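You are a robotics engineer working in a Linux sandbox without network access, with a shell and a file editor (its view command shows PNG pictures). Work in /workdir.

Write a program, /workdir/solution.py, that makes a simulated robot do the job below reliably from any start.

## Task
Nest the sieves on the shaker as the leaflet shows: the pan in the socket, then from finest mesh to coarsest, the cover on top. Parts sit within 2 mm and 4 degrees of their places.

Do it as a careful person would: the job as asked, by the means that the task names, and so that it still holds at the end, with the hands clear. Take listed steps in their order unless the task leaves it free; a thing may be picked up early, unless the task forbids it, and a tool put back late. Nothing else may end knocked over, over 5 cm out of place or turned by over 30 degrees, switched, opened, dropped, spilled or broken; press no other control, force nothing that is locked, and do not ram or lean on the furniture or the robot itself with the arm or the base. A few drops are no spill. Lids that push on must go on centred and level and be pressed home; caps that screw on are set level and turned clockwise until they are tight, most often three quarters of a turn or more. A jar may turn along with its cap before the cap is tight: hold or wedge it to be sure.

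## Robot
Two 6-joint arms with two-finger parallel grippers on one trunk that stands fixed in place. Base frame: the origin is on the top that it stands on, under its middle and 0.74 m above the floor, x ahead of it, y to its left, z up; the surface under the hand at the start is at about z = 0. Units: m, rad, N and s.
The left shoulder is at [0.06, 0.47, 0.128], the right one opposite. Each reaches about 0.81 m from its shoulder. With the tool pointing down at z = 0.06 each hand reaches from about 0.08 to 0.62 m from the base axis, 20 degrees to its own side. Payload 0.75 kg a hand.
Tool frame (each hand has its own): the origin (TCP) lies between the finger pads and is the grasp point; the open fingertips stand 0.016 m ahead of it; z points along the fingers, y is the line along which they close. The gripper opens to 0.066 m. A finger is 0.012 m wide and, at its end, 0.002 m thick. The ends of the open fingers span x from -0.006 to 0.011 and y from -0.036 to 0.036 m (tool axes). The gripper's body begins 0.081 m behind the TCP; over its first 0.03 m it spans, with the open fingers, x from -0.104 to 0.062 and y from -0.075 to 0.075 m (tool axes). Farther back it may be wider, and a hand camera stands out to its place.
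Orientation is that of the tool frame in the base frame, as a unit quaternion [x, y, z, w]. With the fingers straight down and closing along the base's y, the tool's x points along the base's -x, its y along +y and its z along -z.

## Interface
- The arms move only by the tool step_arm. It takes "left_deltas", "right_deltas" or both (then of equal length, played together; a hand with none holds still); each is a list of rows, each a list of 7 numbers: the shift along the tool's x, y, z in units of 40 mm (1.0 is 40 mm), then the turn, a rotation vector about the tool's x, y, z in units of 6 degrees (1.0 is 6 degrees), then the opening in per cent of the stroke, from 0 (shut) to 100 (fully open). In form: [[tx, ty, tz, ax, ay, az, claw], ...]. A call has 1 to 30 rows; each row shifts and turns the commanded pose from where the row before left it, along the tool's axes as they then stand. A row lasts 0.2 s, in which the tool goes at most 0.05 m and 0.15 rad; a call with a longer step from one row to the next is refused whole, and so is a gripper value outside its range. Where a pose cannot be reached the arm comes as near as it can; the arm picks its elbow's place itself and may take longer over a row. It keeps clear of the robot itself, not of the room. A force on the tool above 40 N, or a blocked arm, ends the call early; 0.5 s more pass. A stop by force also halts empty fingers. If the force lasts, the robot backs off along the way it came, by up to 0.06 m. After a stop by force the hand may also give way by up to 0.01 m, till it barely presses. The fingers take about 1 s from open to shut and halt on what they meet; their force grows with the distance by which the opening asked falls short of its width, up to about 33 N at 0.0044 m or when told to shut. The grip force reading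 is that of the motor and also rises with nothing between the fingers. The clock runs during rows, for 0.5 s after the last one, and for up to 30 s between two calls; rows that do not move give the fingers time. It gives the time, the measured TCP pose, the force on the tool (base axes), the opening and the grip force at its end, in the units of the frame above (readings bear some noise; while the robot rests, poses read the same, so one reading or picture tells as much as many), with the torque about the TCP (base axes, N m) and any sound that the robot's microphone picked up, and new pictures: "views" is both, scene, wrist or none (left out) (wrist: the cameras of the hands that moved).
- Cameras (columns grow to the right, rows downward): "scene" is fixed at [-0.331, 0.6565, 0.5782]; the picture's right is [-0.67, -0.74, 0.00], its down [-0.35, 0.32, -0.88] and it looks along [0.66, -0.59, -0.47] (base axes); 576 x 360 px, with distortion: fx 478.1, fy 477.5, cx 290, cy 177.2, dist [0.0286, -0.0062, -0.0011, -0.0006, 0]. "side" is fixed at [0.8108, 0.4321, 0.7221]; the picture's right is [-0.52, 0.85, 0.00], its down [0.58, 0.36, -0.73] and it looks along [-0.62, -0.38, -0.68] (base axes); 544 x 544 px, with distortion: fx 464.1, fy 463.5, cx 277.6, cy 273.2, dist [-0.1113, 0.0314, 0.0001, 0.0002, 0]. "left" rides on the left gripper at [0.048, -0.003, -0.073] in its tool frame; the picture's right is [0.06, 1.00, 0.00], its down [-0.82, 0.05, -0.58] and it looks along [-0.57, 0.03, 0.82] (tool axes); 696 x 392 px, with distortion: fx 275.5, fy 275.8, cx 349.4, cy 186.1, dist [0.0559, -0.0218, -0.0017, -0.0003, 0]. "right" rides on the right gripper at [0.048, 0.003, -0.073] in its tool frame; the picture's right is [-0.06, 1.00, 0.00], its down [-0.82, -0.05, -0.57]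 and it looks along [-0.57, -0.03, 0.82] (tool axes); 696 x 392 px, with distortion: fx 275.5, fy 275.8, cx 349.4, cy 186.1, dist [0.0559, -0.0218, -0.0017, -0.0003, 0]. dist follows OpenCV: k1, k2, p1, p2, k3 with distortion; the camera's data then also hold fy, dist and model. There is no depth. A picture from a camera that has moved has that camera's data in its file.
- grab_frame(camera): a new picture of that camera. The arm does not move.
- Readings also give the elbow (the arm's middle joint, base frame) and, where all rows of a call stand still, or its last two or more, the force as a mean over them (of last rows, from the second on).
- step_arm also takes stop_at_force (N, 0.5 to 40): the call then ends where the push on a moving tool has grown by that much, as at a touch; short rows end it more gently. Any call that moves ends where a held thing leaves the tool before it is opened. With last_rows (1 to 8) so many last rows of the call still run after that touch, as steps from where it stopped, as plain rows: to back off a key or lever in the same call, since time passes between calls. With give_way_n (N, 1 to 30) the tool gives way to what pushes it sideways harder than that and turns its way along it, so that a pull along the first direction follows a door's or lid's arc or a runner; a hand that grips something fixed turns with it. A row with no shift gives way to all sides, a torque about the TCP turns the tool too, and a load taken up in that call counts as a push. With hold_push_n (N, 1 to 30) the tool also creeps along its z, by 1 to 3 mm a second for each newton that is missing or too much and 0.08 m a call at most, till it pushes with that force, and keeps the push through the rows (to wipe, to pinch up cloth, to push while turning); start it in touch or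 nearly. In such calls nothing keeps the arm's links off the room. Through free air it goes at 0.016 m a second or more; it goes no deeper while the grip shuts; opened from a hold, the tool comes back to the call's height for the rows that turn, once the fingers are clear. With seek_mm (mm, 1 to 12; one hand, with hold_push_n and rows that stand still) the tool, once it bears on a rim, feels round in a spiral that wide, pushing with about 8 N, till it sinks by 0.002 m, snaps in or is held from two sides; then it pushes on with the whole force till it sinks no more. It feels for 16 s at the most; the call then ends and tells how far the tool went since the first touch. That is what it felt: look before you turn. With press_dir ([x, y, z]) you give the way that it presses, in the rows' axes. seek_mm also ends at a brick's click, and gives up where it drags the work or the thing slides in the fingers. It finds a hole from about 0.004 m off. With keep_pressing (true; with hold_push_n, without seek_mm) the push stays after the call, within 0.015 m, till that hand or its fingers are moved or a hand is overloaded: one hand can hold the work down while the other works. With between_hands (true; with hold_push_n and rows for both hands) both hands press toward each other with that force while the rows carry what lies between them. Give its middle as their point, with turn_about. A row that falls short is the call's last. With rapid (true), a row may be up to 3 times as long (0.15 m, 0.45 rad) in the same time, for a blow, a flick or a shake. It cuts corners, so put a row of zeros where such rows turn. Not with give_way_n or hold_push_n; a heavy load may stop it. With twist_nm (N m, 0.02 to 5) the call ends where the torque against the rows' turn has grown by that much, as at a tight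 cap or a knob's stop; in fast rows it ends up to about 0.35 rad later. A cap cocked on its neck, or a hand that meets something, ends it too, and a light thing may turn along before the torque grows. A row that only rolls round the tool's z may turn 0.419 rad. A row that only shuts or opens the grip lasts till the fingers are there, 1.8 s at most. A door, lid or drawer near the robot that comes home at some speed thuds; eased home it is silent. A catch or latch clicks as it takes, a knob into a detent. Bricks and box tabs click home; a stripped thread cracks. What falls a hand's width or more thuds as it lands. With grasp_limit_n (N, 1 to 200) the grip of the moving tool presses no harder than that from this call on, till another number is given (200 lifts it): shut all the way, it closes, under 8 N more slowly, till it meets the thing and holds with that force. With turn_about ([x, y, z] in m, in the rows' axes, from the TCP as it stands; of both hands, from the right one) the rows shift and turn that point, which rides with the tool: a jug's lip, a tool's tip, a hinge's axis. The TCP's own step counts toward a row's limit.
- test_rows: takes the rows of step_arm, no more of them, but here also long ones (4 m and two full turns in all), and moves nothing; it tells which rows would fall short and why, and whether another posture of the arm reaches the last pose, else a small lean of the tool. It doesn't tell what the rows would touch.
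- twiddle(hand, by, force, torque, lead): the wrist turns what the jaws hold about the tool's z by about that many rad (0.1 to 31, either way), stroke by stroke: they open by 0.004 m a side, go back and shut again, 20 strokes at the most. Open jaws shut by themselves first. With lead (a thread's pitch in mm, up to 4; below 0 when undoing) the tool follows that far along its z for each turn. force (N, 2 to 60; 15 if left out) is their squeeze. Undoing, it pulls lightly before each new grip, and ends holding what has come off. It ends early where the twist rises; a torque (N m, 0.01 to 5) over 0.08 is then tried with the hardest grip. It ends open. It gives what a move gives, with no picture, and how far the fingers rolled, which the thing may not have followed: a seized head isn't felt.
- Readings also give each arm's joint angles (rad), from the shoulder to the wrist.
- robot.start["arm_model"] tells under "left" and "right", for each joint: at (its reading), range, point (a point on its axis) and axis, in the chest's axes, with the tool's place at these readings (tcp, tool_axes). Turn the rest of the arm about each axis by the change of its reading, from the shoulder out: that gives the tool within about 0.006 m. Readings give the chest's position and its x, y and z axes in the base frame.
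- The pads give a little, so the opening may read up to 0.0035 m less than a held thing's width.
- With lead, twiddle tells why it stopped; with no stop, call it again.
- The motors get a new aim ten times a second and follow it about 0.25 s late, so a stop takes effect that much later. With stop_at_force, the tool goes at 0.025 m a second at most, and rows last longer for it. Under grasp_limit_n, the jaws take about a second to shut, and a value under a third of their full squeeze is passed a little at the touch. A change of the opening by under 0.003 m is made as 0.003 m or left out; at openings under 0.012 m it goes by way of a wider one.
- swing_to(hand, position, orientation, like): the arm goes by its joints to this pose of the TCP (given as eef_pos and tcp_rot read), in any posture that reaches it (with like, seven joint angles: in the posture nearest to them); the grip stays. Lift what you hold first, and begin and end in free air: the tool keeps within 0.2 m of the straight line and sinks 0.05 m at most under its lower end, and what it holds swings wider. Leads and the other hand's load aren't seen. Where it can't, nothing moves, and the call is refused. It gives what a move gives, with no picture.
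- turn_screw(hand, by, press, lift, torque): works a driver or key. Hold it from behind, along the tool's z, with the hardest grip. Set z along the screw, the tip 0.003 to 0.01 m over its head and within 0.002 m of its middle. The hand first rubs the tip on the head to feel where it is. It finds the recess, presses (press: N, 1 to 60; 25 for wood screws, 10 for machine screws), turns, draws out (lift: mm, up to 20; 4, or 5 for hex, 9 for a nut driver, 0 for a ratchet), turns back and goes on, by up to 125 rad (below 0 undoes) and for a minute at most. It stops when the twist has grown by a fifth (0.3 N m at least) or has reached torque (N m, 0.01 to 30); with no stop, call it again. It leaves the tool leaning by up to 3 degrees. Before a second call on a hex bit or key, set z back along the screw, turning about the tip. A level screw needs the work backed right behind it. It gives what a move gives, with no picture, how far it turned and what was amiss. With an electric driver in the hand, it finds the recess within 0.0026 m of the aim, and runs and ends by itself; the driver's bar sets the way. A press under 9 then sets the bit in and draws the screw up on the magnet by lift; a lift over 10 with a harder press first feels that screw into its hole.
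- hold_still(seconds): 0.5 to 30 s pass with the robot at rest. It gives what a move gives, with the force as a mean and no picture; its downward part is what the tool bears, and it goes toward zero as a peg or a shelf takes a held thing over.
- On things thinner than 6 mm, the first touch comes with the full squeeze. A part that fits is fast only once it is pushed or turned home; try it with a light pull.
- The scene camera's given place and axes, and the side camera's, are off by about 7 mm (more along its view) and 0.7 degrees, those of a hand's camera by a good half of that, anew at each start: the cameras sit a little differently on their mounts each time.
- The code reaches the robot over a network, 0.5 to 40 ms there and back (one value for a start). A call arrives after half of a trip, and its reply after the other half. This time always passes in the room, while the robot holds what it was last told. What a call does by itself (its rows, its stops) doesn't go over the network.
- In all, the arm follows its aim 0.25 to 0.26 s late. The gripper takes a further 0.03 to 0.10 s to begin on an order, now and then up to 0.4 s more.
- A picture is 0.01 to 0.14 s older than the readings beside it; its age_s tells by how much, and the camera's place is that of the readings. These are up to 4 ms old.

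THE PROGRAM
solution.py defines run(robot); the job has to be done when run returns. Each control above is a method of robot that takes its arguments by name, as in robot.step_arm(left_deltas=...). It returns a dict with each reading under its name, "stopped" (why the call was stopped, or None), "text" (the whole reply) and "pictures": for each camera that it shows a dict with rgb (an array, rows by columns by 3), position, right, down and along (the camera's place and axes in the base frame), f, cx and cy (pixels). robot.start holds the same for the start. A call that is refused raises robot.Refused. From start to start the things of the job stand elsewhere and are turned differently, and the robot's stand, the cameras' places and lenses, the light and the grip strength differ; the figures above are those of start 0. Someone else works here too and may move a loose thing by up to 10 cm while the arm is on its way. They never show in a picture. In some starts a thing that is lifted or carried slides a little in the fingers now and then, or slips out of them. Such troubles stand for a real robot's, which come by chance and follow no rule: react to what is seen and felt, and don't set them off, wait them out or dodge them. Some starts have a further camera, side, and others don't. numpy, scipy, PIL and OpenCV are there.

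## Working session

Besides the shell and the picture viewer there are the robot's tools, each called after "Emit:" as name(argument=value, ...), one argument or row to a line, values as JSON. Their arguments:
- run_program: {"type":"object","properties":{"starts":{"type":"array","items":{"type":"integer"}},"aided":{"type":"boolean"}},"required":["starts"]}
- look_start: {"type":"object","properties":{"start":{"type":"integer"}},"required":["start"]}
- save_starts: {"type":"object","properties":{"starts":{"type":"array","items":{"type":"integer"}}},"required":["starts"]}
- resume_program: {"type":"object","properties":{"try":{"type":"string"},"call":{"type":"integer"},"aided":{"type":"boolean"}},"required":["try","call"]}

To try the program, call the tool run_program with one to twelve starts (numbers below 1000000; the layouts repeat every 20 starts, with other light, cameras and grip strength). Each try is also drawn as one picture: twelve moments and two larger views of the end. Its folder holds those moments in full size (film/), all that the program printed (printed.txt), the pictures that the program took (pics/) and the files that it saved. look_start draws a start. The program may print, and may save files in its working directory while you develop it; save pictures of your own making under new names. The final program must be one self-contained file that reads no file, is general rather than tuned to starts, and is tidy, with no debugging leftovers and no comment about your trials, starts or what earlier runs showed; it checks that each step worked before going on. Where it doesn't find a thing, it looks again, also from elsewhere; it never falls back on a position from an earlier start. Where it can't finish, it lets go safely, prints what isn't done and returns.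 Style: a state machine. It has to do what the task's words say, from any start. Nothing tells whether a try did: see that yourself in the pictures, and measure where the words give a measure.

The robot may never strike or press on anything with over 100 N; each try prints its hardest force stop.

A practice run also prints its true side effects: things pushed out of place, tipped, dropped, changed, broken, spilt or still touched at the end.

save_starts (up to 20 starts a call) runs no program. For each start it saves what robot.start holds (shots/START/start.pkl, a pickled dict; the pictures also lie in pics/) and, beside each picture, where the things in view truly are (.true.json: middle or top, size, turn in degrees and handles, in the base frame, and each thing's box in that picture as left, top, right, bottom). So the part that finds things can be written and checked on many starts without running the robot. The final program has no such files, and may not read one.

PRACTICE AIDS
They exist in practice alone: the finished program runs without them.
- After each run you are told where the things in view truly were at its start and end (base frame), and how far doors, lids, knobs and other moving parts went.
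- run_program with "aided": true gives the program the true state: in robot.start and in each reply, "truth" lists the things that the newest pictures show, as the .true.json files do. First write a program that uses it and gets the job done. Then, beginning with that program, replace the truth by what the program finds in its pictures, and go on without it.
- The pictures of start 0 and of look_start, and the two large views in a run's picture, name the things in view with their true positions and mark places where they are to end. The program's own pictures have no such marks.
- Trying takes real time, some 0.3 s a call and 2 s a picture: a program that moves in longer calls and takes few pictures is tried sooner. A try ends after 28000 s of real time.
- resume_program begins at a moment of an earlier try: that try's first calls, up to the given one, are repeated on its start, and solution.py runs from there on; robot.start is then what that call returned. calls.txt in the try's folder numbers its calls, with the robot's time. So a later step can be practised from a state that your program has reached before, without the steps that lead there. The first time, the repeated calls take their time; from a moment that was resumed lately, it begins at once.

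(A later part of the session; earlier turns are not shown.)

Emit:
run_program(
  starts=[124,126,130,133,135,120],
  aided=true,
)

```text
start 124: the program ran to its end; ended at 965 s after 785 calls; force stops 0; side effects: none; picture: runs/034_start124/film.png
truly, at the start (base frame, m): sieve shaker middle [0.35, -0.09, 0.042], turned -90.0 degrees; receiver pan middle [0.258, -0.37, 0.026], turned -30.0 degrees; purple test sieve middle [0.436, 0.2, 0.022], turned 16.0 degrees; blue test sieve middle [0.389, -0.321, 0.026], turned -110.0 degrees; green test sieve middle [0.265, 0.27, 0.026], turned -43.0 degrees; yellow test sieve middle [0.26, -0.237, 0.022], turned 170.0 degrees; orange test sieve middle [0.398, 0.094, 0.026], turned 123.0 degrees; red test sieve middle [0.284, 0.174, 0.026], turned 101.0 degrees; black test sieve middle [0.344, -0.405, 0.026], turned 152.0 degrees; sieve cover middle [0.287, 0.072, 0.024], turned -90.0 degrees; wide sieve board middle [0.33, 0.16, 0.005], turned -90.0 degrees; sieve nest leaflet middle [0.602, 0.188, 0.133], turned -90.0 degrees; short sieve board middle [0.334, -0.339, 0.005], turned -100.0 degrees
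truly, at the end (base frame, m): sieve shaker middle [0.35, -0.09, 0.042], turned -90.0 degrees; receiver pan middle [0.35, -0.09, 0.088], turned 8.0 degrees; purple test sieve middle [0.35, -0.089, 0.112], turned -21.0 degrees; blue test sieve middle [0.35, -0.089, 0.136], turned -82.0 degrees; green test sieve middle [0.35, -0.089, 0.16], turned -31.0 degrees; yellow test sieve middle [0.35, -0.09, 0.184], turned 138.0 degrees; orange test sieve middle [0.35, -0.091, 0.208], turned 138.0 degrees; red test sieve middle [0.35, -0.091, 0.232], turned 121.0 degrees; black test sieve middle [0.35, -0.09, 0.256], turned 171.0 degrees; sieve cover middle [0.35, -0.09, 0.278], turned -62.0 degrees; short sieve board middle [0.334, -0.339, 0.005], turned -100.0 degrees; wide sieve board middle [0.33, 0.16, 0.005], turned -90.0 degrees; sieve nest leaflet middle [0.602, 0.188, 0.133], turned -90.0 degrees
END level 9 pics 145 cpu 138 {'search': 1, 'shift': 6} [] gauges [0.7, 0.7, 0.6, 'X', 1.2, 1.4, 0.6, 0.5, 'X', 1.2, 1.4, 1.2, 1.1, 1.4, 1.3, 'X', 1.2]

start 126: the program ran to its end; ended at 962 s after 831 calls; force stops 0; side effects: none; picture: runs/034_start126/film.png
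truly, at the start (base frame, m): sieve shaker middle [0.242, -0.041, 0.042], turned 105.0 degrees; receiver pan middle [0.211, -0.324, 0.026], turned 0.0 degrees; purple test sieve middle [0.394, 0.167, 0.017], turned -4.0 degrees; blue test sieve middle [0.323, -0.23, 0.026], turned -86.0 degrees; green test sieve middle [0.184, 0.284, 0.024], turned -135.0 degrees; yellow test sieve middle [0.181, -0.236, 0.023], turned -12.0 degrees; orange test sieve middle [0.319, 0.131, 0.026], turned -92.0 degrees; red test sieve middle [0.351, 0.3, 0.026], turned 34.0 degrees; black test sieve middle [0.329, -0.319, 0.026], turned -86.0 degrees; sieve cover middle [0.217, 0.159, 0.024], turned -104.0 degrees; wide sieve board middle [0.279, 0.221, 0.005], turned -92.0 degrees; sieve nest leaflet middle [0.556, 0.203, 0.133], turned -87.0 degrees; short sieve board middle [0.283, -0.277, 0.005], turned -86.0 degrees
truly, at the end (base frame, m): sieve shaker middle [0.242, -0.041, 0.042], turned 105.0 degrees; receiver pan middle [0.241, -0.041, 0.088], turned 23.0 degrees; purple test sieve middle [0.241, -0.04, 0.112], turned -61.0 degrees; blue test sieve middle [0.242, -0.04, 0.136], turned -112.0 degrees; green test sieve middle [0.242, -0.04, 0.16], turned -68.0 degrees; yellow test sieve middle [0.242, -0.04, 0.184], turned 8.0 degrees; orange test sieve middle [0.242, -0.04, 0.208], turned -87.0 degrees; red test sieve middle [0.243, -0.041, 0.232], turned 26.0 degrees; black test sieve middle [0.242, -0.041, 0.256], turned -67.0 degrees; sieve cover middle [0.242, -0.041, 0.278], turned -82.0 degrees; short sieve board middle [0.282, -0.279, 0.005], turned -86.0 degrees; wide sieve board middle [0.276, 0.221, 0.005], turned -92.0 degrees; sieve nest leaflet middle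 [0.556, 0.203, 0.133], turned -87.0 degrees
END level 9 pics 140 cpu 114 {'recover': 1, 'lost': 1, 'withdraw': 1, 'inspect': 1, 'search': 1, 'shift': 5} ['A move ended early: stopped in row 6 (right hand): the held thing left the tool; the comma', 'The blue part has left the fingers.'] gauges [0.9, 0.9, 0.6, 'X', 0.7, 0.6, 0.5, 'X', 1.3, 1.0, 1.0, 1.0, 0.9, 'X', 2.0, 1.0]

start 130: the program ran to its end; ended at 906 s after 766 calls; force stops 0; side effects: none; picture: runs/034_start130/film.png
truly, at the start (base frame, m): sieve shaker middle [0.345, -0.092, 0.042], turned -95.0 degrees; receiver pan middle [0.282, -0.376, 0.026], turned 82.0 degrees; purple test sieve middle [0.378, 0.18, 0.026], turned -74.0 degrees; blue test sieve middle [0.431, -0.242, 0.023], turned 122.0 degrees; green test sieve middle [0.263, 0.231, 0.026], turned -60.0 degrees; yellow test sieve middle [0.25, -0.236, 0.026], turned -49.0 degrees; orange test sieve middle [0.39, 0.077, 0.026], turned -88.0 degrees; red test sieve middle [0.397, 0.265, 0.026], turned -160.0 degrees; black test sieve middle [0.369, -0.357, 0.026], turned 22.0 degrees; sieve cover middle [0.287, 0.082, 0.024], turned -155.0 degrees; wide sieve board middle [0.344, 0.163, 0.005], turned -88.0 degrees; sieve nest leaflet middle [0.572, 0.148, 0.133], turned -87.0 degrees; short sieve board middle [0.33, -0.3, 0.005], turned -90.0 degrees
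truly, at the end (base frame, m): sieve shaker middle [0.345, -0.092, 0.042], turned -95.0 degrees; receiver pan middle [0.345, -0.092, 0.088], turned 123.0 degrees; purple test sieve middle [0.346, -0.092, 0.112], turned -125.0 degrees; blue test sieve middle [0.346, -0.091, 0.136], turned 145.0 degrees; green test sieve middle [0.345, -0.091, 0.16], turned -45.0 degrees; yellow test sieve middle [0.345, -0.093, 0.184], turned -44.0 degrees; orange test sieve middle [0.345, -0.092, 0.208], turned -71.0 degrees; red test sieve middle [0.345, -0.091, 0.232], turned -162.0 degrees; black test sieve middle [0.345, -0.092, 0.256], turned 21.0 degrees; sieve cover middle [0.346, -0.092, 0.278], turned -128.0 degrees; short sieve board middle [0.329, -0.3, 0.005], turned -90.0 degrees; wide sieve board middle [0.344, 0.163, 0.005], turned -88.0 degrees; sieve nest leaflet middle [0.572, 0.148, 0.133], turned -87.0 degrees
END level 9 pics 137 cpu 112 {'search': 1, 'shift': 5, 'withdraw': 1} [] gauges [0.8, 0.9, 0.6, 'X', 0.7, 0.9, 0.6, 'X', 1.2, 1.0, 1.1, 1.0, 'X', 1.7, 1.3, 0.7]

start 133: the program ran to its end; ended at 1012 s after 858 calls; force stops 0; side effects: none; picture: runs/034_start133/film.png
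truly, at the start (base frame, m): sieve shaker middle [0.279, -0.044, 0.042], turned 89.0 degrees; receiver pan middle [0.182, -0.335, 0.023], turned -56.0 degrees; purple test sieve middle [0.391, 0.153, 0.021], turned -17.0 degrees; blue test sieve middle [0.386, -0.248, 0.024], turned -130.0 degrees; green test sieve middle [0.232, 0.309, 0.026], turned -87.0 degrees; yellow test sieve middle [0.29, -0.211, 0.026], turned -14.0 degrees; orange test sieve middle [0.351, 0.323, 0.026], turned 162.0 degrees; red test sieve middle [0.27, 0.221, 0.026], turned -169.0 degrees; black test sieve middle [0.365, -0.352, 0.022], turned -105.0 degrees; sieve cover middle [0.3, 0.136, 0.024], turned 0.0 degrees; wide sieve board middle [0.279, 0.223, 0.005], turned -87.0 degrees; short sieve board middle [0.288, -0.256, 0.005], turned -95.0 degrees; sieve nest leaflet middle [0.561, 0.246, 0.133], turned -89.0 degrees
truly, at the end (base frame, m): sieve shaker middle [0.279, -0.044, 0.042], turned 89.0 degrees; receiver pan middle [0.279, -0.045, 0.088], turned -161.0 degrees; purple test sieve middle [0.278, -0.045, 0.112], turned -51.0 degrees; blue test sieve middle [0.279, -0.045, 0.136], turned -104.0 degrees; green test sieve middle [0.279, -0.044, 0.16], turned -134.0 degrees; yellow test sieve middle [0.279, -0.044, 0.184], turned 1.0 degrees; orange test sieve middle [0.278, -0.044, 0.208], turned 151.0 degrees; red test sieve middle [0.278, -0.044, 0.232], turned -156.0 degrees; black test sieve middle [0.279, -0.045, 0.256], turned -39.0 degrees; sieve cover middle [0.278, -0.045, 0.278], turned 18.0 degrees; short sieve board middle [0.287, -0.256, 0.005], turned -95.0 degrees; wide sieve board middle [0.279, 0.223, 0.005], turned -87.0 degrees; sieve nest leaflet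 middle [0.561, 0.246, 0.133], turned -89.0 degrees
END level 9 pics 151 cpu 113 {'shift': 7} [] gauges [0.5, 0.5, 0.5, 'X', 0.6, 0.5, 0.3, 'X', 1.5, 0.9, 1.1, 0.8, 1.0, 'X', 1.8, 1.4, 1.4, 1.4]

start 135: the program ran to its end; ended at 856 s after 706 calls; force stops 0; side effects: none; picture: runs/034_start135/film.png
truly, at the start (base frame, m): sieve shaker middle [0.335, -0.055, 0.042], turned -90.0 degrees; receiver pan middle [0.271, -0.321, 0.026], turned 168.0 degrees; purple test sieve middle [0.288, 0.206, 0.026], turned -161.0 degrees; blue test sieve middle [0.326, -0.215, 0.026], turned -18.0 degrees; green test sieve middle [0.321, 0.314, 0.026], turned -25.0 degrees; yellow test sieve middle [0.231, -0.185, 0.023], turned 113.0 degrees; orange test sieve middle [0.373, 0.122, 0.026], turned -90.0 degrees; red test sieve middle [0.404, 0.318, 0.026], turned -179.0 degrees; black test sieve middle [0.369, -0.327, 0.026], turned -73.0 degrees; sieve cover middle [0.287, 0.122, 0.024], turned -90.0 degrees; short sieve board middle [0.33, -0.25, 0.005], turned -90.0 degrees; wide sieve board middle [0.33, 0.21, 0.005], turned -90.0 degrees; sieve nest leaflet middle [0.593, 0.203, 0.133], turned -92.0 degrees
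truly, at the end (base frame, m): sieve shaker middle [0.335, -0.055, 0.042], turned -90.0 degrees; receiver pan middle [0.335, -0.055, 0.088], turned -169.0 degrees; purple test sieve middle [0.335, -0.054, 0.112], turned -143.0 degrees; blue test sieve middle [0.335, -0.055, 0.136], turned -2.0 degrees; green test sieve middle [0.335, -0.055, 0.16], turned -81.0 degrees; yellow test sieve middle [0.335, -0.056, 0.184], turned 144.0 degrees; orange test sieve middle [0.334, -0.056, 0.208], turned -63.0 degrees; red test sieve middle [0.334, -0.056, 0.232], turned 170.0 degrees; black test sieve middle [0.335, -0.056, 0.256], turned -63.0 degrees; sieve cover middle [0.335, -0.056, 0.278], turned -66.0 degrees; short sieve board middle [0.33, -0.25, 0.005], turned -90.0 degrees; wide sieve board middle [0.33, 0.21, 0.005], turned -90.0 degrees; sieve nest leaflet middle [0.593, 0.203, 0.133], turned -92.0 degrees
END level 9 pics 127 cpu 112 {'search': 1, 'shift': 4} [] gauges [0.8, 0.3, 1.1, 'X', 0.9, 0.8, 0.9, 'X', 1.0, 1.0, 0.8, 0.8, 'X', 1.9, 1.1]

start 120: the program ran to its end; ended at 549 s after 290 calls; force stops 0; side effects: none; picture: runs/034_start120/film.png
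truly, at the start (base frame, m): sieve shaker middle [0.289, -0.052, 0.042], turned -93.0 degrees; receiver pan middle [0.192, -0.315, 0.026], turned -58.0 degrees; purple test sieve middle [0.301, 0.202, 0.026], turned 176.0 degrees; blue test sieve middle [0.34, -0.178, 0.026], turned 6.0 degrees; green test sieve middle [0.211, 0.205, 0.026], turned -144.0 degrees; yellow test sieve middle [0.237, -0.205, 0.026], turned -90.0 degrees; orange test sieve middle [0.175, 0.322, 0.022], turned -109.0 degrees; red test sieve middle [0.349, 0.308, 0.026], turned 0.0 degrees; black test sieve middle [0.29, -0.358, 0.022], turned 42.0 degrees; sieve cover middle [0.237, 0.122, 0.024], turned -90.0 degrees; wide sieve board middle [0.28, 0.21, 0.005], turned -90.0 degrees; sieve nest leaflet middle [0.529, 0.206, 0.133], turned -95.0 degrees; short sieve board middle [0.28, -0.25, 0.005], turned -90.0 degrees
truly, at the end (base frame, m): sieve shaker middle [0.289, -0.052, 0.042], turned -93.0 degrees; receiver pan middle [0.289, -0.053, 0.088], turned -45.0 degrees; purple test sieve middle [0.289, -0.053, 0.112], turned 102.0 degrees; blue test sieve middle [0.289, -0.052, 0.136], turned -29.0 degrees; green test sieve middle [0.288, -0.052, 0.16], turned -120.0 degrees; yellow test sieve middle [0.237, -0.205, 0.026], turned -90.0 degrees; orange test sieve middle [0.175, 0.322, 0.022], turned -109.0 degrees; red test sieve middle [0.349, 0.308, 0.026], turned 0.0 degrees; black test sieve middle [0.29, -0.358, 0.022], turned 42.0 degrees; sieve cover middle [0.237, 0.122, 0.024], turned -90.0 degrees; short sieve board middle [0.28, -0.25, 0.005], turned -90.0 degrees; wide sieve board middle [0.28, 0.21, 0.005], turned -90.0 degrees; sieve nest leaflet middle [0.529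, 0.206, 0.133], turned -95.0 degrees
END level 3 pics 66 cpu 131 {'search': 1, 'withdraw': 1} ['Not nested: green, yellow, orange, red, black, cover'] gauges [0.2, 0.4, 1.0, 'X']
```

```bash
cd /workdir && ls && ls src dev && wc -l src/* && tail -60 runs/034_start120/debug.txt | cut -c1-220
```

```text
dev
pics
runs
shots
solution.py
src
start0
tmp
dev:
alignstat.py
an1.py
an2.py
an3.py
an4.py
an5.py
an6.py
an7.py
armsim.py
brief.py
build.py
coll.py
crop.py
ctl.py
ctl2.py
dbg.py
drag.py
drift.py
ed.py
entry.py
exp2.py
exp3.py
exp4.py
final.py
fing.py
fing2.py
fits.py
fitstat.py
fp.py
g0.py
g1.py
g10.py
g11.py
g2.py
g3.py
g4.py
g5.py
g6.py
g7.py
g8.py
g9.py
geo.py
gset.py
hook.py
jm.py
jm2.py
levels.py
levels2.py
lib0.py
lib1.py
missstat.py
mont.py
ov.py
ov2.py
plancheck.py
pre_common.py
pre_crook.py
pre_data.py
pre_strict.py
pre_turn.py
press.py
probe.py
ratio.py
refit.py
reg.py
replay.py
rings.py
sc.py
scanstat.py
scanview.py
show.py
side.py
side2.py
slips.py
snaps.py
t1.py
t2.py
t3.py
t4.py
t5.py
t6.py
t7.py
t8.py
t9.py
truth_end.py
under.py
under2.py
updown.py
why.py

src:
p1_base.py
p2_vision.py
p3_find.py
p4_arm.py
p5_plan.py
p6_job.py
   86 src/p1_base.py
  314 src/p2_vision.py
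  203 src/p3_find.py
  312 src/p4_arm.py
  237 src/p5_plan.py
  474 src/p6_job.py
 1626 total
> choose green left try 11
     travel 1 to [250. 380. 250.] short [ 1.4 -2.  -0.3]
     travel 1 to [280.2 -72.3 287.5] short [-0.9 -5.5  4. ]
   scan pic 58 {} True
   fit#53 pic58 SIEVE m0.64 s1.00 d [-0.2  0.5 -0.9] tilt [-0.3 -0.7] tool [-26.6   6.3 120. ]
   grasp cost 3.6 lean 30 swerve 10 offsets [-0.5 -0.4  0.6  1.5 -0.8 -3.9]
> choose green right try 12
     travel 1 to [ 250. -380.  250.] short [-0.3 -2.8 -0.1]
     travel 1 to [268.6  -2.6 275.9] short [1.4 1.8 1.6]
   scan pic 59 {'yellow': 0.83} True
   fit#54 pic59 SIEVE m0.78 s1.00 d [ 0.1 -0.5  1.1] tilt [0.1 0.1] tool [-24.7  -4.8 114.9]
   grasp cost 3.4 lean 20 swerve -10 offsets [-0.5  0.1 -0.   0.3  0.8  1.4]
> choose green left try 13
     travel 1 to [250. 380. 250.] short [ 1.5 -2.6 -0.9]
     travel 1 to [280.1 -72.3 287.6] short [-1.5 -4.5  4.4]
   scan pic 60 {} True
   fit#55 pic60 SIEVE m0.65 s1.00 d [-0.3  0.3 -0.7] tilt [-0.4 -0.2] tool [-26.1   5.1 119.8]
   grasp cost 3.7 lean 30 swerve 10 offsets [-0.5 -0.4  0.6  1.5 -0.8 -3.9]
> choose green right try 14
     travel 1 to [ 250. -380.  250.] short [-0.4 -2.4  0.5]
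     travel 1 to [268.4  -2.9 276.3] short [ 1.6  2.3 -0. ]
   scan pic 61 {'yellow': 0.83} True
   fit#56 pic61 SIEVE m0.76 s1.00 d [ 0.  -0.4  0.7] tilt [0.2 0.1] tool [-25.4  -4.7 113.9]
   grasp cost 3.4 lean 20 swerve -20 offsets [-0.5  0.1 -0.   0.3  0.8  1.4]
> choose green left try 15
     travel 1 to [250. 380. 250.] short [ 2.9 -4.4 -1. ]
     travel 1 to [279.8 -72.5 287.6] short [-1.5 -5.6  3.9]
   scan pic 62 {} True
   fit#57 pic62 SIEVE m0.65 s1.00 d [-0.1  0.4 -0.9] tilt [-0.2 -0.4] tool [-27.    5.2 119.9]
   grasp cost 3.7 lean 30 swerve 20 offsets [-0.5 -0.4  0.6  1.5 -0.8 -3.9]
> choose green right try 16
     travel 1 to [ 250. -380.  250.] short [-0.4 -1.9  0.3]
     travel 1 to [268.4  -2.9 276. ] short [2.2 1.2 0.4]
   scan pic 63 {'yellow': 0.84} True
   fit#58 pic63 SIEVE m0.78 s1.00 d [ 0.2 -0.3  0.6] tilt [0.2 0.1] tool [-24.1  -5.1 113.8]
   grasp cost 3.6 lean 20 swerve -10 offsets [-0.5  0.1 -0.   0.3  0.8  1.4]
> choose green left try 17
     travel 1 to [250. 380. 250.] short [ 2.3 -2.4 -1. ]
     travel 1 to [280.  -72.4 287.3] short [-1.9 -5.1  4.6]
   scan pic 64 {} True
   fit#59 pic64 SIEVE m0.67 s1.00 d [-0.2  0.4 -0.6] tilt [-0.3 -0.5] tool [-27.2   5.1 120.5]
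   grasp cost 3.6 lean 30 swerve 20 offsets [-0.5 -0.4  0.6  1.5 -0.8 -3.9]
> choose green right try 18
     travel 1 to [ 250. -380.  250.] short [-0.3 -1.9  0.2]
     travel 1 to [268.4  -2.9 276. ] short [ 1.3  2.  -0.1]
   scan pic 65 {'yellow': 0.82} True
   fit#60 pic65 SIEVE m0.78 s1.00 d [ 0.1 -0.2  0.8] tilt [0.2 0.1] tool [-25.4  -4.8 113.5]
   grasp cost 3.5 lean 20 swerve -10 offsets [-0.4  0.1 -0.   0.3  0.8  1.4]
> choose green left try 19
     travel 1 to [250. 380. 250.] short [ 2.5 -2.  -1.2]
     travel 1 to [279.9 -72.4 287.4] short [-2.8 -5.2  3.7]
   scan pic 66 {} True
   fit#61 pic66 SIEVE m0.62 s1.00 d [-0.   0.2 -0.9] tilt [-0.3 -0.6] tool [-27.3   4.1 119.6]
   grasp cost 3.6 lean 30 swerve 20 offsets [-0.5 -0.5  0.6  1.5 -0.8 -3.9]
> choose green right try 20
   grasp cost 3.6 lean 30 swerve 20 offsets [-0.5 -0.5  0.6  1.5 -0.8 -3.9]
> finish green right try 21
     travel 1 to [ 250. -380.  250.] short [-0.6 -3.   0.1]
> report green right try 21
Not nested: green, yellow, orange, red, black, cover
```

```bash
cd /workdir && cat src/p6_job.py
```

```text
# ---------------------------------------------------------------- the job

class Job:
    """A state machine: each state is a method that returns the next one."""

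    TRIES = 20      # for each part
    MISHAPS = (0, 0), (0, 8), (0, 16), (20, 0), (-20, 0), (40, 0), (-40, 0)     # swing (degrees) and slide (mm)

    def __init__(self, robot):
        self.robot = robot
        self.arms = [Arm(robot, "left"), Arm(robot, "right")]
        self.world = World(self.arms)
        self.level = 0              # how many parts are nested
        self.spent = Counter()      # tries, by level
        self.arm = None             # the arm that is at work
        self.grasp = None
        self.tried = []             # grasps that did not take the next part
        self.astray = []            # how far each nested part sits off the socket's axis
        self.shifts = Counter()     # corrections of that, by level
        self.held = None            # the held part's pose in the tool frame
        self.source = None          # where it was taken from
        self.target = None          # where it is to sit
        self.descent = None

    def run(self):
        state = self.survey
        while state:
            try:
                state = state()
            except Interrupted as reason:
                print("A move ended early:", reason)
                state = self.recover

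    # ---- what the states share

    @property
    def name(self):
        return NEST[self.level]

    @property
    def kind(self):
        return KINDS[self.name]

    @property
    def base(self):
        """The name of what the next part goes into."""
        return NEST[self.level - 1] if self.level else "socket"

    def may_try(self, extra=0):
        """Counts a try at the next part; False when there have been too many."""
        self.spent[self.level] += 1
        return self.spent[self.level] <= self.TRIES + extra

    def seat(self):
        return Pose(self.world.where(self.base).top + self.kind.rise * UP, UP)

    def posts(self, without=None):
        """What the hands must keep clear of, as upright cylinders."""
        posts = [(0, 0, 0.05, 1.0)] + [(*arm.chain.shoulder[:2], 0.1, 0.1) for arm in self.arms]
        for name in self.world.latest:
            x, y, z = self.world.where(name).top
            if name == "socket":
                posts += [(x, y, 0.104, z - 0.018), (x, y, 0.056, z - 0.011), (x, y, 0.037, z)]
            elif name != without:
                pose = self.world.where(name)
                posts.append((x, y, 0.03 + 0.012 * norm(pose.axis[:2]), rims(pose)[:, 2].max() + KINDS[name].crest))
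        return np.array(posts)

    def fenced(self, posts):
        """With a sloping wall past the farthest place where a part has stood on this side: the leaflet may be there."""
        far = max([spot[0] for spot in self.world.spots() if spot[1] * self.arm.side > 0], default=0.3)
        return np.vstack([posts, [(far + 5.05 + 0.03 * step, 0, 5, 0.06 * (step + 1)) for step in range(4)]])

    def move(self, goal):
        load = rims(self.held) if self.held else np.zeros((0, 3))
        self.arm.travel(plan_route(self.arm, goal, self.posts(), load))

    def park(self):
        side = self.arm.side
        self.move(self.arm.chain.solve(np.array([0.25, 0.38 * side, 0.25]), pointing(-20 * DEG * side, 0)))

    def move_to_see(self, point, distance):
        joints = plan_look(self.arm, point, distance, self.posts())
        if joints is not None:
            self.move(joints)

    def take_over(self, arm):
        if self.arm not in (None, arm):
            self.park()
        self.arm = arm

    def scan(self, view, heights=(0.036,)):
        """Notes the loose parts that a view shows, and the socket if it is still missing."""
        socket = find_socket(view) if "socket" not in self.world.latest else None
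        if socket:
            self.world.record("socket", view, socket.pose, 0.035)
        found = {name: fit for name, fit in find_parts(view, NEST[self.level:], heights).items()
                 if name not in self.world.latest or norm(fit.pose.top - self.world.where(name).top) < 0.15}
        for name, fit in found.items():
            self.world.record(name, view, fit.pose, 0.03)
        return found

    def measure(self, view, name, guess, shown=0.45):
        """Fits a thing near a guess and notes it; None if the view does not bear it out."""
        if guess.pose.fallen and name in KINDS and KINDS[name].fallen:
            fit = locate_fallen(view, name, KINDS[name].fallen, guess, guess.pose.axis)
        else:
            fit = locate(view, KINDS[name].shape if name in KINDS else SOCKET, guess)
            fit = fit if fit.shown >= shown and bears_out(view, name, fit) else None
        if fit:
            self.world.record(name, view, fit.pose, 0.02)
        return fit and fit.pose

    def gripping(self):
        return self.arm.claw == 0 and self.arm.opening > self.kind.width - 0.008

    def measure_held(self, view, doubt):
        """Finds the held part anew, also if it has slid or swung between the pads; False if it is not there."""
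        if not self.gripping():
            return False
        fits = []
        for error, angle, slide in [(doubt, 0, 0)] + [(4 * MM, *mishap) for mishap in self.MISHAPS]:
            spin = turn([0, angle * DEG, 0])
            pose = self.held.raised(-slide * MM).out_of(PAD - spin @ PAD, spin).out_of(*view.tool)
            fits.append(locate(view, self.kind.shape, Guess(pose, error, error, error / 0.025)))
            if fits[-1].match > 0.62:
                break
        fit = max(fits, key=lambda fit: fit.match + 0.03 * (fit is fits[0]))
        if fit.match < (0.38 if self.name == "pan" else 0.5):
            return False
        self.held = fit.pose.into(*view.tool)
        view.screens = [(self.kind.hull, fit.pose)]
        return True

    def plan(self):
        pose, posts = self.world.where(self.name), self.posts(self.name)
        posts = self.fenced(posts) if pose.fallen else posts
        return plan_grasp(self.arms, self.kind, pose, self.seat(), posts, self.tried)

    def sits(self, pose):
        """Whether a pose is level and fully down in the seat."""
        error = pose.top - self.seat().top
        return abs(error[2]) < 3.5 * MM and norm(error[:2]) < 6 * MM and tilt(pose.axis) < 3.2 * DEG

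    def seated(self, view):
        """Looks for the part on the nest, and whether it sits there."""
        seat = self.seat()
        pose = (self.measure(view, self.name, Guess(seat, 3 * MM, 3 * MM, 3 * DEG))
                or self.measure(view, self.name, Guess(seat.raised(0.006), 9 * MM, 6 * MM, 12 * DEG)))
        return pose is not None and self.sits(pose)

    def steer_held(self, top, *how):
        """Lowers the held part until its skirt is where it would be with the upper face level at a point."""
        depth = self.kind.rise + self.kind.dip / 2
        return self.descent.to(top - depth * UP - self.arm.pose[1] @ self.held.raised(-depth).top, *how)

    def let_go(self):
        """Opens the fingers a little, rises clear of the part and draws back to see all of it."""
        arm, self.held = self.arm, None
        arm.set_claw(min(self.kind.width + 0.014, FULL_OPENING))
        arm.rise_to(arm.pose[0][2] + self.kind.crest - self.kind.tips + 0.01)
        arm.claw = 100.0
        arm.nudge(0.005 * UP - 0.025 * arm.pose[1][:, 2])

    # ---- the states

    def survey(self):
        """Looks over both boards, and calibrates each camera by its own fingers."""
        views = []
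        for arm, y in zip(self.arms, (0.2, -0.28)):
            self.arm, shots = arm, [(self.robot.start["pictures"][arm.name], arm.read, arm.opening)]
            for x, lean in ((0.2, -25), (0.32, -20)):
                self.move(arm.chain.solve(np.array([x, y, 0.27]), pointing(0, lean * DEG)))
                shots.append(arm.shoot())
            self.park()
            arm.shift = camera_shift([(picture, *arm.chain.pose(read)) for picture, read, _ in shots])
            views += [(arm, shot) for shot in shots[1:]]
        for arm, shot in views:
            self.scan(arm.view(shot))
            self.world.calibrate()
        return self.view_socket

    def view_socket(self):
        """Each hand takes a close look at the socket, which ties the two arms together."""
        for arm in self.arms:
            if "socket" not in self.world.latest:
                return self.search
            self.take_over(arm)
            top = self.world.where("socket").top
            self.move_to_see(top, 0.17)
            view = arm.view()
            if not self.measure(view, "socket", Guess(Pose(top, UP), 9 * MM, 6 * MM, 2 * DEG)):
                self.world.forget("socket")
                self.scan(view)
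            self.world.calibrate()
        return self.choose

    def search(self):
        """Looks from place after place for what is missing, also on top of other things."""
        if not self.may_try():
            return self.finish
        missing = "socket" if "socket" not in self.world.latest else self.name
        trace = self.world.traces.get(missing, Pose(np.array([0.3, 0.0, 0.0]), UP))
        first = np.r_[trace.top[:2], 0.03]
        places = [np.array([x, y, 0.03]) for x in (0.15, 0.3, 0.45) for y in (-0.42, -0.25, -0.1, 0.1, 0.28)]
        for place in [first] + sorted(places, key=lambda place: norm(place - first)):
            arm = self.arms[int(place[1] < 0)]
            joints = plan_look(arm, place, 0.3, self.posts())
            if joints is not None:
                self.take_over(arm)
                self.move(joints)
                view = arm.view()
                self.scan(view, (0.036, 0.068, 0.1))
                if missing not in self.world.latest and missing == self.name and self.kind.fallen:
                    fit = find_fallen(view, missing, self.kind.fallen, self.posts(), trace.axis * [1, 1, 0])
                    if fit:
                        self.world.record(missing, view, fit.pose, 0.0)
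                if missing in self.world.latest:
                    return self.view_socket if missing == "socket" else self.choose
        return self.finish

    def choose(self):
        """Picks the arm for the next part and looks at the part from above."""
        if self.level == len(NEST) or not self.may_try():
            return self.finish
        if self.name not in self.world.latest or "socket" not in self.world.latest:
            return self.search
        self.grasp = self.plan()
        if not self.grasp:
            return self.finish
        self.take_over(self.grasp.arm)
        pose = self.world.where(self.name)
        self.move_to_see(pose.top, 0.2)
        view = self.arm.view()
        if self.name not in self.scan(view) and not self.measure(view, self.name, Guess(pose, 6 * MM, 6 * MM, 6 * DEG)):
            self.world.forget(self.name)
            return self.search
        self.world.calibrate()
        self.grasp = self.plan()
        return self.reach if self.grasp and self.grasp.arm is self.arm else self.choose

    def reach(self):
        """Brings the open fingers round the part, looking again at each stage."""
        arm, grasp, pose = self.arm, self.grasp, self.world.where(self.name)
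        self.tried.append(grasp)
        origin, axes = hover_for(*grasp.tool(pose), pose.approach)
        self.move(arm.chain.solve(origin, axes))
        arm.rise_to(origin[2] - 6 * MM)
        clear = self.kind.crest - self.kind.tips + 7 * MM
        for doubt, height, slack in ((5 * MM, clear, 1.5 * MM), (3 * MM, 0.0, MM)):
            pose, last = self.measure(arm.view(), self.name, Guess(pose, doubt, 1.6 * doubt, 6 * DEG)), pose
            if not pose or pose.axis @ last.axis < np.cos(30 * DEG):
                return self.withdraw
            origin, axes = grasp.tool(pose)
            if height:
                self.descent = Descent(arm, origin, axes, pose.approach)
            if not self.descent.to(origin + height * pose.approach, slack, 10 * MM):
                return self.withdraw
        return self.grip

    def grip(self):
        """Shuts the fingers on the part."""
        arm, self.source = self.arm, self.world.where(self.name)
        self.held = self.source.into(*arm.pose)
        arm.set_claw(0.0)
        if abs(arm.opening - self.kind.width) > 0.005:
            return self.withdraw
        self.tried = []
        self.world.forget(self.name)
        if self.source.fallen:
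            return self.stand_up
        return self.shift if len(self.astray) > self.level and self.sits(self.source) else self.lift

    def stand_up(self):
        """Turns a part that had fallen over toward upright, and sets it on a spot that is known to be free."""
        arm = self.arm
        arm.rise_to(0.1)
        spots = [(a + b) / 2 for a, b in combinations_with_replacement(self.world.spots(), 2) if norm(a - b) < 0.25]
        origin, axes = plan_stand(arm, self.held, spots, self.fenced(self.posts()))
        self.move(arm.chain.solve(origin + 0.055 * UP, axes))
        Descent(arm, origin, axes, UP).to(origin, 10 * MM, 6 * MM, 10 * MM)
        self.world.traces[self.name] = self.held.out_of(*arm.pose)
        self.let_go()
        return self.search

    def shift(self):
        """A part that sits in the nest is not lifted, only moved to and fro to straighten the nest."""
        self.shifts[self.level] += 1
        if not self.measure_held(self.arm.view(), 2 * MM):
            return self.lost
        self.target = Pose(self.source.top - self.astray[self.level], UP)
        pull = plan_pull(self.astray[:self.level + 1])
        self.steer_held(self.target.top + pull + self.kind.dip * UP, self.kind.slack, 3 * MM)
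        return self.lower

    def lift(self):
        """Lifts the part and checks that it came along and is still held well."""
        arm = self.arm
        arm.rise_to(arm.pose[0][2] + 0.045)
        if not self.measure_held(arm.view(), 3 * MM):
            return self.lost
        slid = (TIP - self.held.top) @ self.held.axis - self.kind.tips
        return self.set_down if slid > 9 * MM and self.spent[self.level] < 8 else self.carry

    def carry(self):
        """Takes the part to the nest's side, from where the camera sees past it."""
        arm, seat = self.arm, self.seat()
        # The more the tool leans, the farther back it has to stand for the camera to see the whole rim.
        aside = [min(0.05 * self.held.axis[0], -0.016), 0.068 * arm.side, self.kind.dip + 0.024]
        goal = Pose(seat.top + turn(UP * arm.chain.heading(seat.top)) @ aside, UP)
        origin, axes = tool_for(self.held, goal, arm.chain.heading(goal.top))
        if arm.chain.ease(arm.chain.solve(origin, axes)) < -0.1:
            return self.set_down
        self.move(arm.chain.solve(origin, axes))
        arm.rise_to(origin[2] - 3 * MM)
        view = arm.view()
        if not self.measure_held(view, 2 * MM):
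            return self.lost
        guess = Guess(Pose(self.world.where(self.base).top, UP), 4 * MM, 3 * MM, 1.5 * DEG)
        if not self.measure(view, self.base, guess, 0.25):
            return self.carry if self.may_try() and self.spent[self.level] % 2 else self.set_down
        self.world.calibrate()
        return self.align

    def align(self):
        """Centres the part just over its seat, by what shows of the rim below it."""
        arm, seat, held = self.arm, self.seat(), self.held
        origin, axes = tool_for(held, seat, arm.chain.heading(seat.top))
        arm.rise_to(origin[2] + self.kind.dip + 0.023)
        self.descent = Descent(arm, origin, axes, UP)
        self.steer_held(seat.top + (self.kind.dip + 0.009) * UP, 1.2 * MM, 6 * MM)
        view = arm.view()
        if not self.measure_held(view, MM):
            return self.lost
        if tilt(self.held.out_of(*arm.pose).axis) > 2.5 * DEG:
            return self.retry
        below = locate_rim(view, KINDS[self.base].shape if self.level else SOCKET, self.world.where(self.base).top)
        # Each part has play in the next; some of it is used to keep the nest over the socket's axis.
        upright = -self.astray[self.level - 1] if self.level else np.zeros(3)
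        self.target = Pose(below + unit(upright) * min(norm(upright), 0.8 * MM) + self.kind.rise * UP, UP)
        return self.lower

    def lower(self):
        """Lowers the part into its seat, without bearing on the nest."""
        top = self.target.top
        if self.steer_held(top + (self.kind.dip + 0.002) * UP, 0.8 * MM, 3 * MM):
            self.steer_held(top + 1.2 * MM * UP, self.kind.slack, 3 * MM, 7 * MM)
        if not self.measure_held(self.arm.view(), MM):
            return self.lost
        pose = self.held.out_of(*self.arm.pose)
        inside = pose.top[2] - top[2] < self.kind.dip - 2.5 * MM and tilt(pose.axis) < 4 * DEG
        return self.release if inside else self.retry

    def retry(self):
        """Lifts a part that did not go in, for another try."""
        self.arm.rise_to(self.arm.pose[0][2] + 0.03)
        return self.carry if self.may_try() else self.set_down

    def release(self):
        """Lets go and checks that the part sits level in its place."""
        self.let_go()
        return self.gauge if self.seated(self.arm.view()) else self.inspect

    def gauge(self):
        """Measures from two sides how far the parts sit off the socket's axis, and has them shifted if too far."""
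        self.astray = [np.zeros(3)]
        if self.name == "pan":
            return self.accept
        heights = np.cumsum([KINDS[name].rise for name in NEST[:self.level + 1]])
        stack = [(KNOB if name == "cover" else BAND, height) for name, height in zip(NEST, heights)][1:]
        socket, sides = self.world.place("socket"), []
        for arm in sorted(self.arms, key=lambda arm: arm is not self.arm):
            self.take_over(arm)
            self.move(plan_side_look(arm, socket, self.posts()))
            sides.append(side_offsets(arm.view(), socket, stack))
        for pair in zip(*sides):
            rows = np.vstack([*pair, 0.1 * np.eye(2, 3)])
            self.astray.append(np.r_[np.linalg.lstsq(rows[:, :2], rows[:, 2], rcond=None)[0], 0])
        crooked = norm(np.array(self.astray)).max() > STRAIGHT
        may_shift = self.shifts[self.level] < 3 and self.spent[self.level] < self.TRIES - 3
        return self.choose if crooked and may_shift else self.accept

    def accept(self):
        self.level += 1
        self.world.calibrate()
        return self.choose

    def inspect(self):
        """Looks at the nest after a mishap: the part may sit on it, and those below may be gone."""
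        self.move_to_see(self.seat().top, 0.17)
        view = self.arm.view()
        if self.seated(view):
            return self.gauge
        if self.name in self.world.latest and norm(self.world.where(self.name).top - self.seat().top) < 0.04:
            return self.choose
        for level in range(self.level, -1, -1):
            base = (("socket",) + NEST)[level]
            if self.measure(view, base, Guess(self.world.where(base), 5 * MM, 3 * MM, 2 * DEG)):
                for name in NEST[level:self.level]:
                    self.world.forget(name)
                self.level = level
                return self.choose
        if not self.level:
            self.world.forget("socket")
        return self.choose

    def withdraw(self):
        """Opens the fingers and rises, to look for the part again."""
        self.held = None
        self.arm.set_claw(FULL_OPENING)
        self.arm.rise_to(self.arm.pose[0][2] + 0.04)
        return self.choose

    def lost(self):
        """The part is not in the fingers as it should be."""
        if self.gripping():
            return self.set_down
        print("The", self.name, "part has left the fingers.")
        self.world.traces[self.name] = trace = self.held.out_of(*self.arm.pose)
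        self.withdraw()
        return self.inspect if norm((trace.top - self.seat().top)[:2]) < 0.13 else self.search

    def set_down(self):
        """Puts the held part back where it was taken from."""
        arm = self.arm
        origin, axes = tool_for(self.held, self.source, self.grasp.heading)
        self.move(arm.chain.solve(origin + 0.045 * UP, axes))
        Descent(arm, origin, axes, UP).to(origin + MM * UP, 1.5 * MM, 6 * MM, 12 * MM)
        self.let_go()
        self.measure(arm.view(), self.name, Guess(self.source, 5 * MM, 5 * MM, 8 * DEG))
        return self.inspect

    def recover(self):
        """Rises after a move that was stopped."""
        if not self.may_try(extra=6):
            return self.abandon
        with suppress(Interrupted):
            if self.held and not self.gripping():
                self.arm.set_claw(FULL_OPENING)
            self.arm.rise_to(self.arm.pose[0][2] + 0.03)
        self.arm.resume()
        if self.held and self.gripping():
            return self.stand_up if self.source.fallen else self.retry
        if self.held:
            return self.lost
        if self.level == len(NEST):
            return self.finish
        return self.inspect if "socket" in self.world.latest else self.search

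    def abandon(self):
        """When no move goes through any more: lowers what is held until it bears on something."""
        with suppress(Interrupted):
            if self.held:
                origin, axes = self.arm.pose
                Descent(self.arm, origin, axes, UP).to(origin * [1, 1, 0], 0.01, 0.012)
        with suppress(Interrupted):
            self.withdraw()
        return self.report

    def finish(self):
        self.park()
        return self.report

    def report(self):
        if self.level < len(NEST):
            print("Not nested:", ", ".join(NEST[self.level:]))
        for name, offset in zip(NEST[:self.level], self.astray):
            if norm(offset) > TOLERANCE:
                print(f"Not centred: {name} sits {norm(offset) / MM:.1f} mm off the socket's axis.")


def run(robot):
    Job(robot).run()
```

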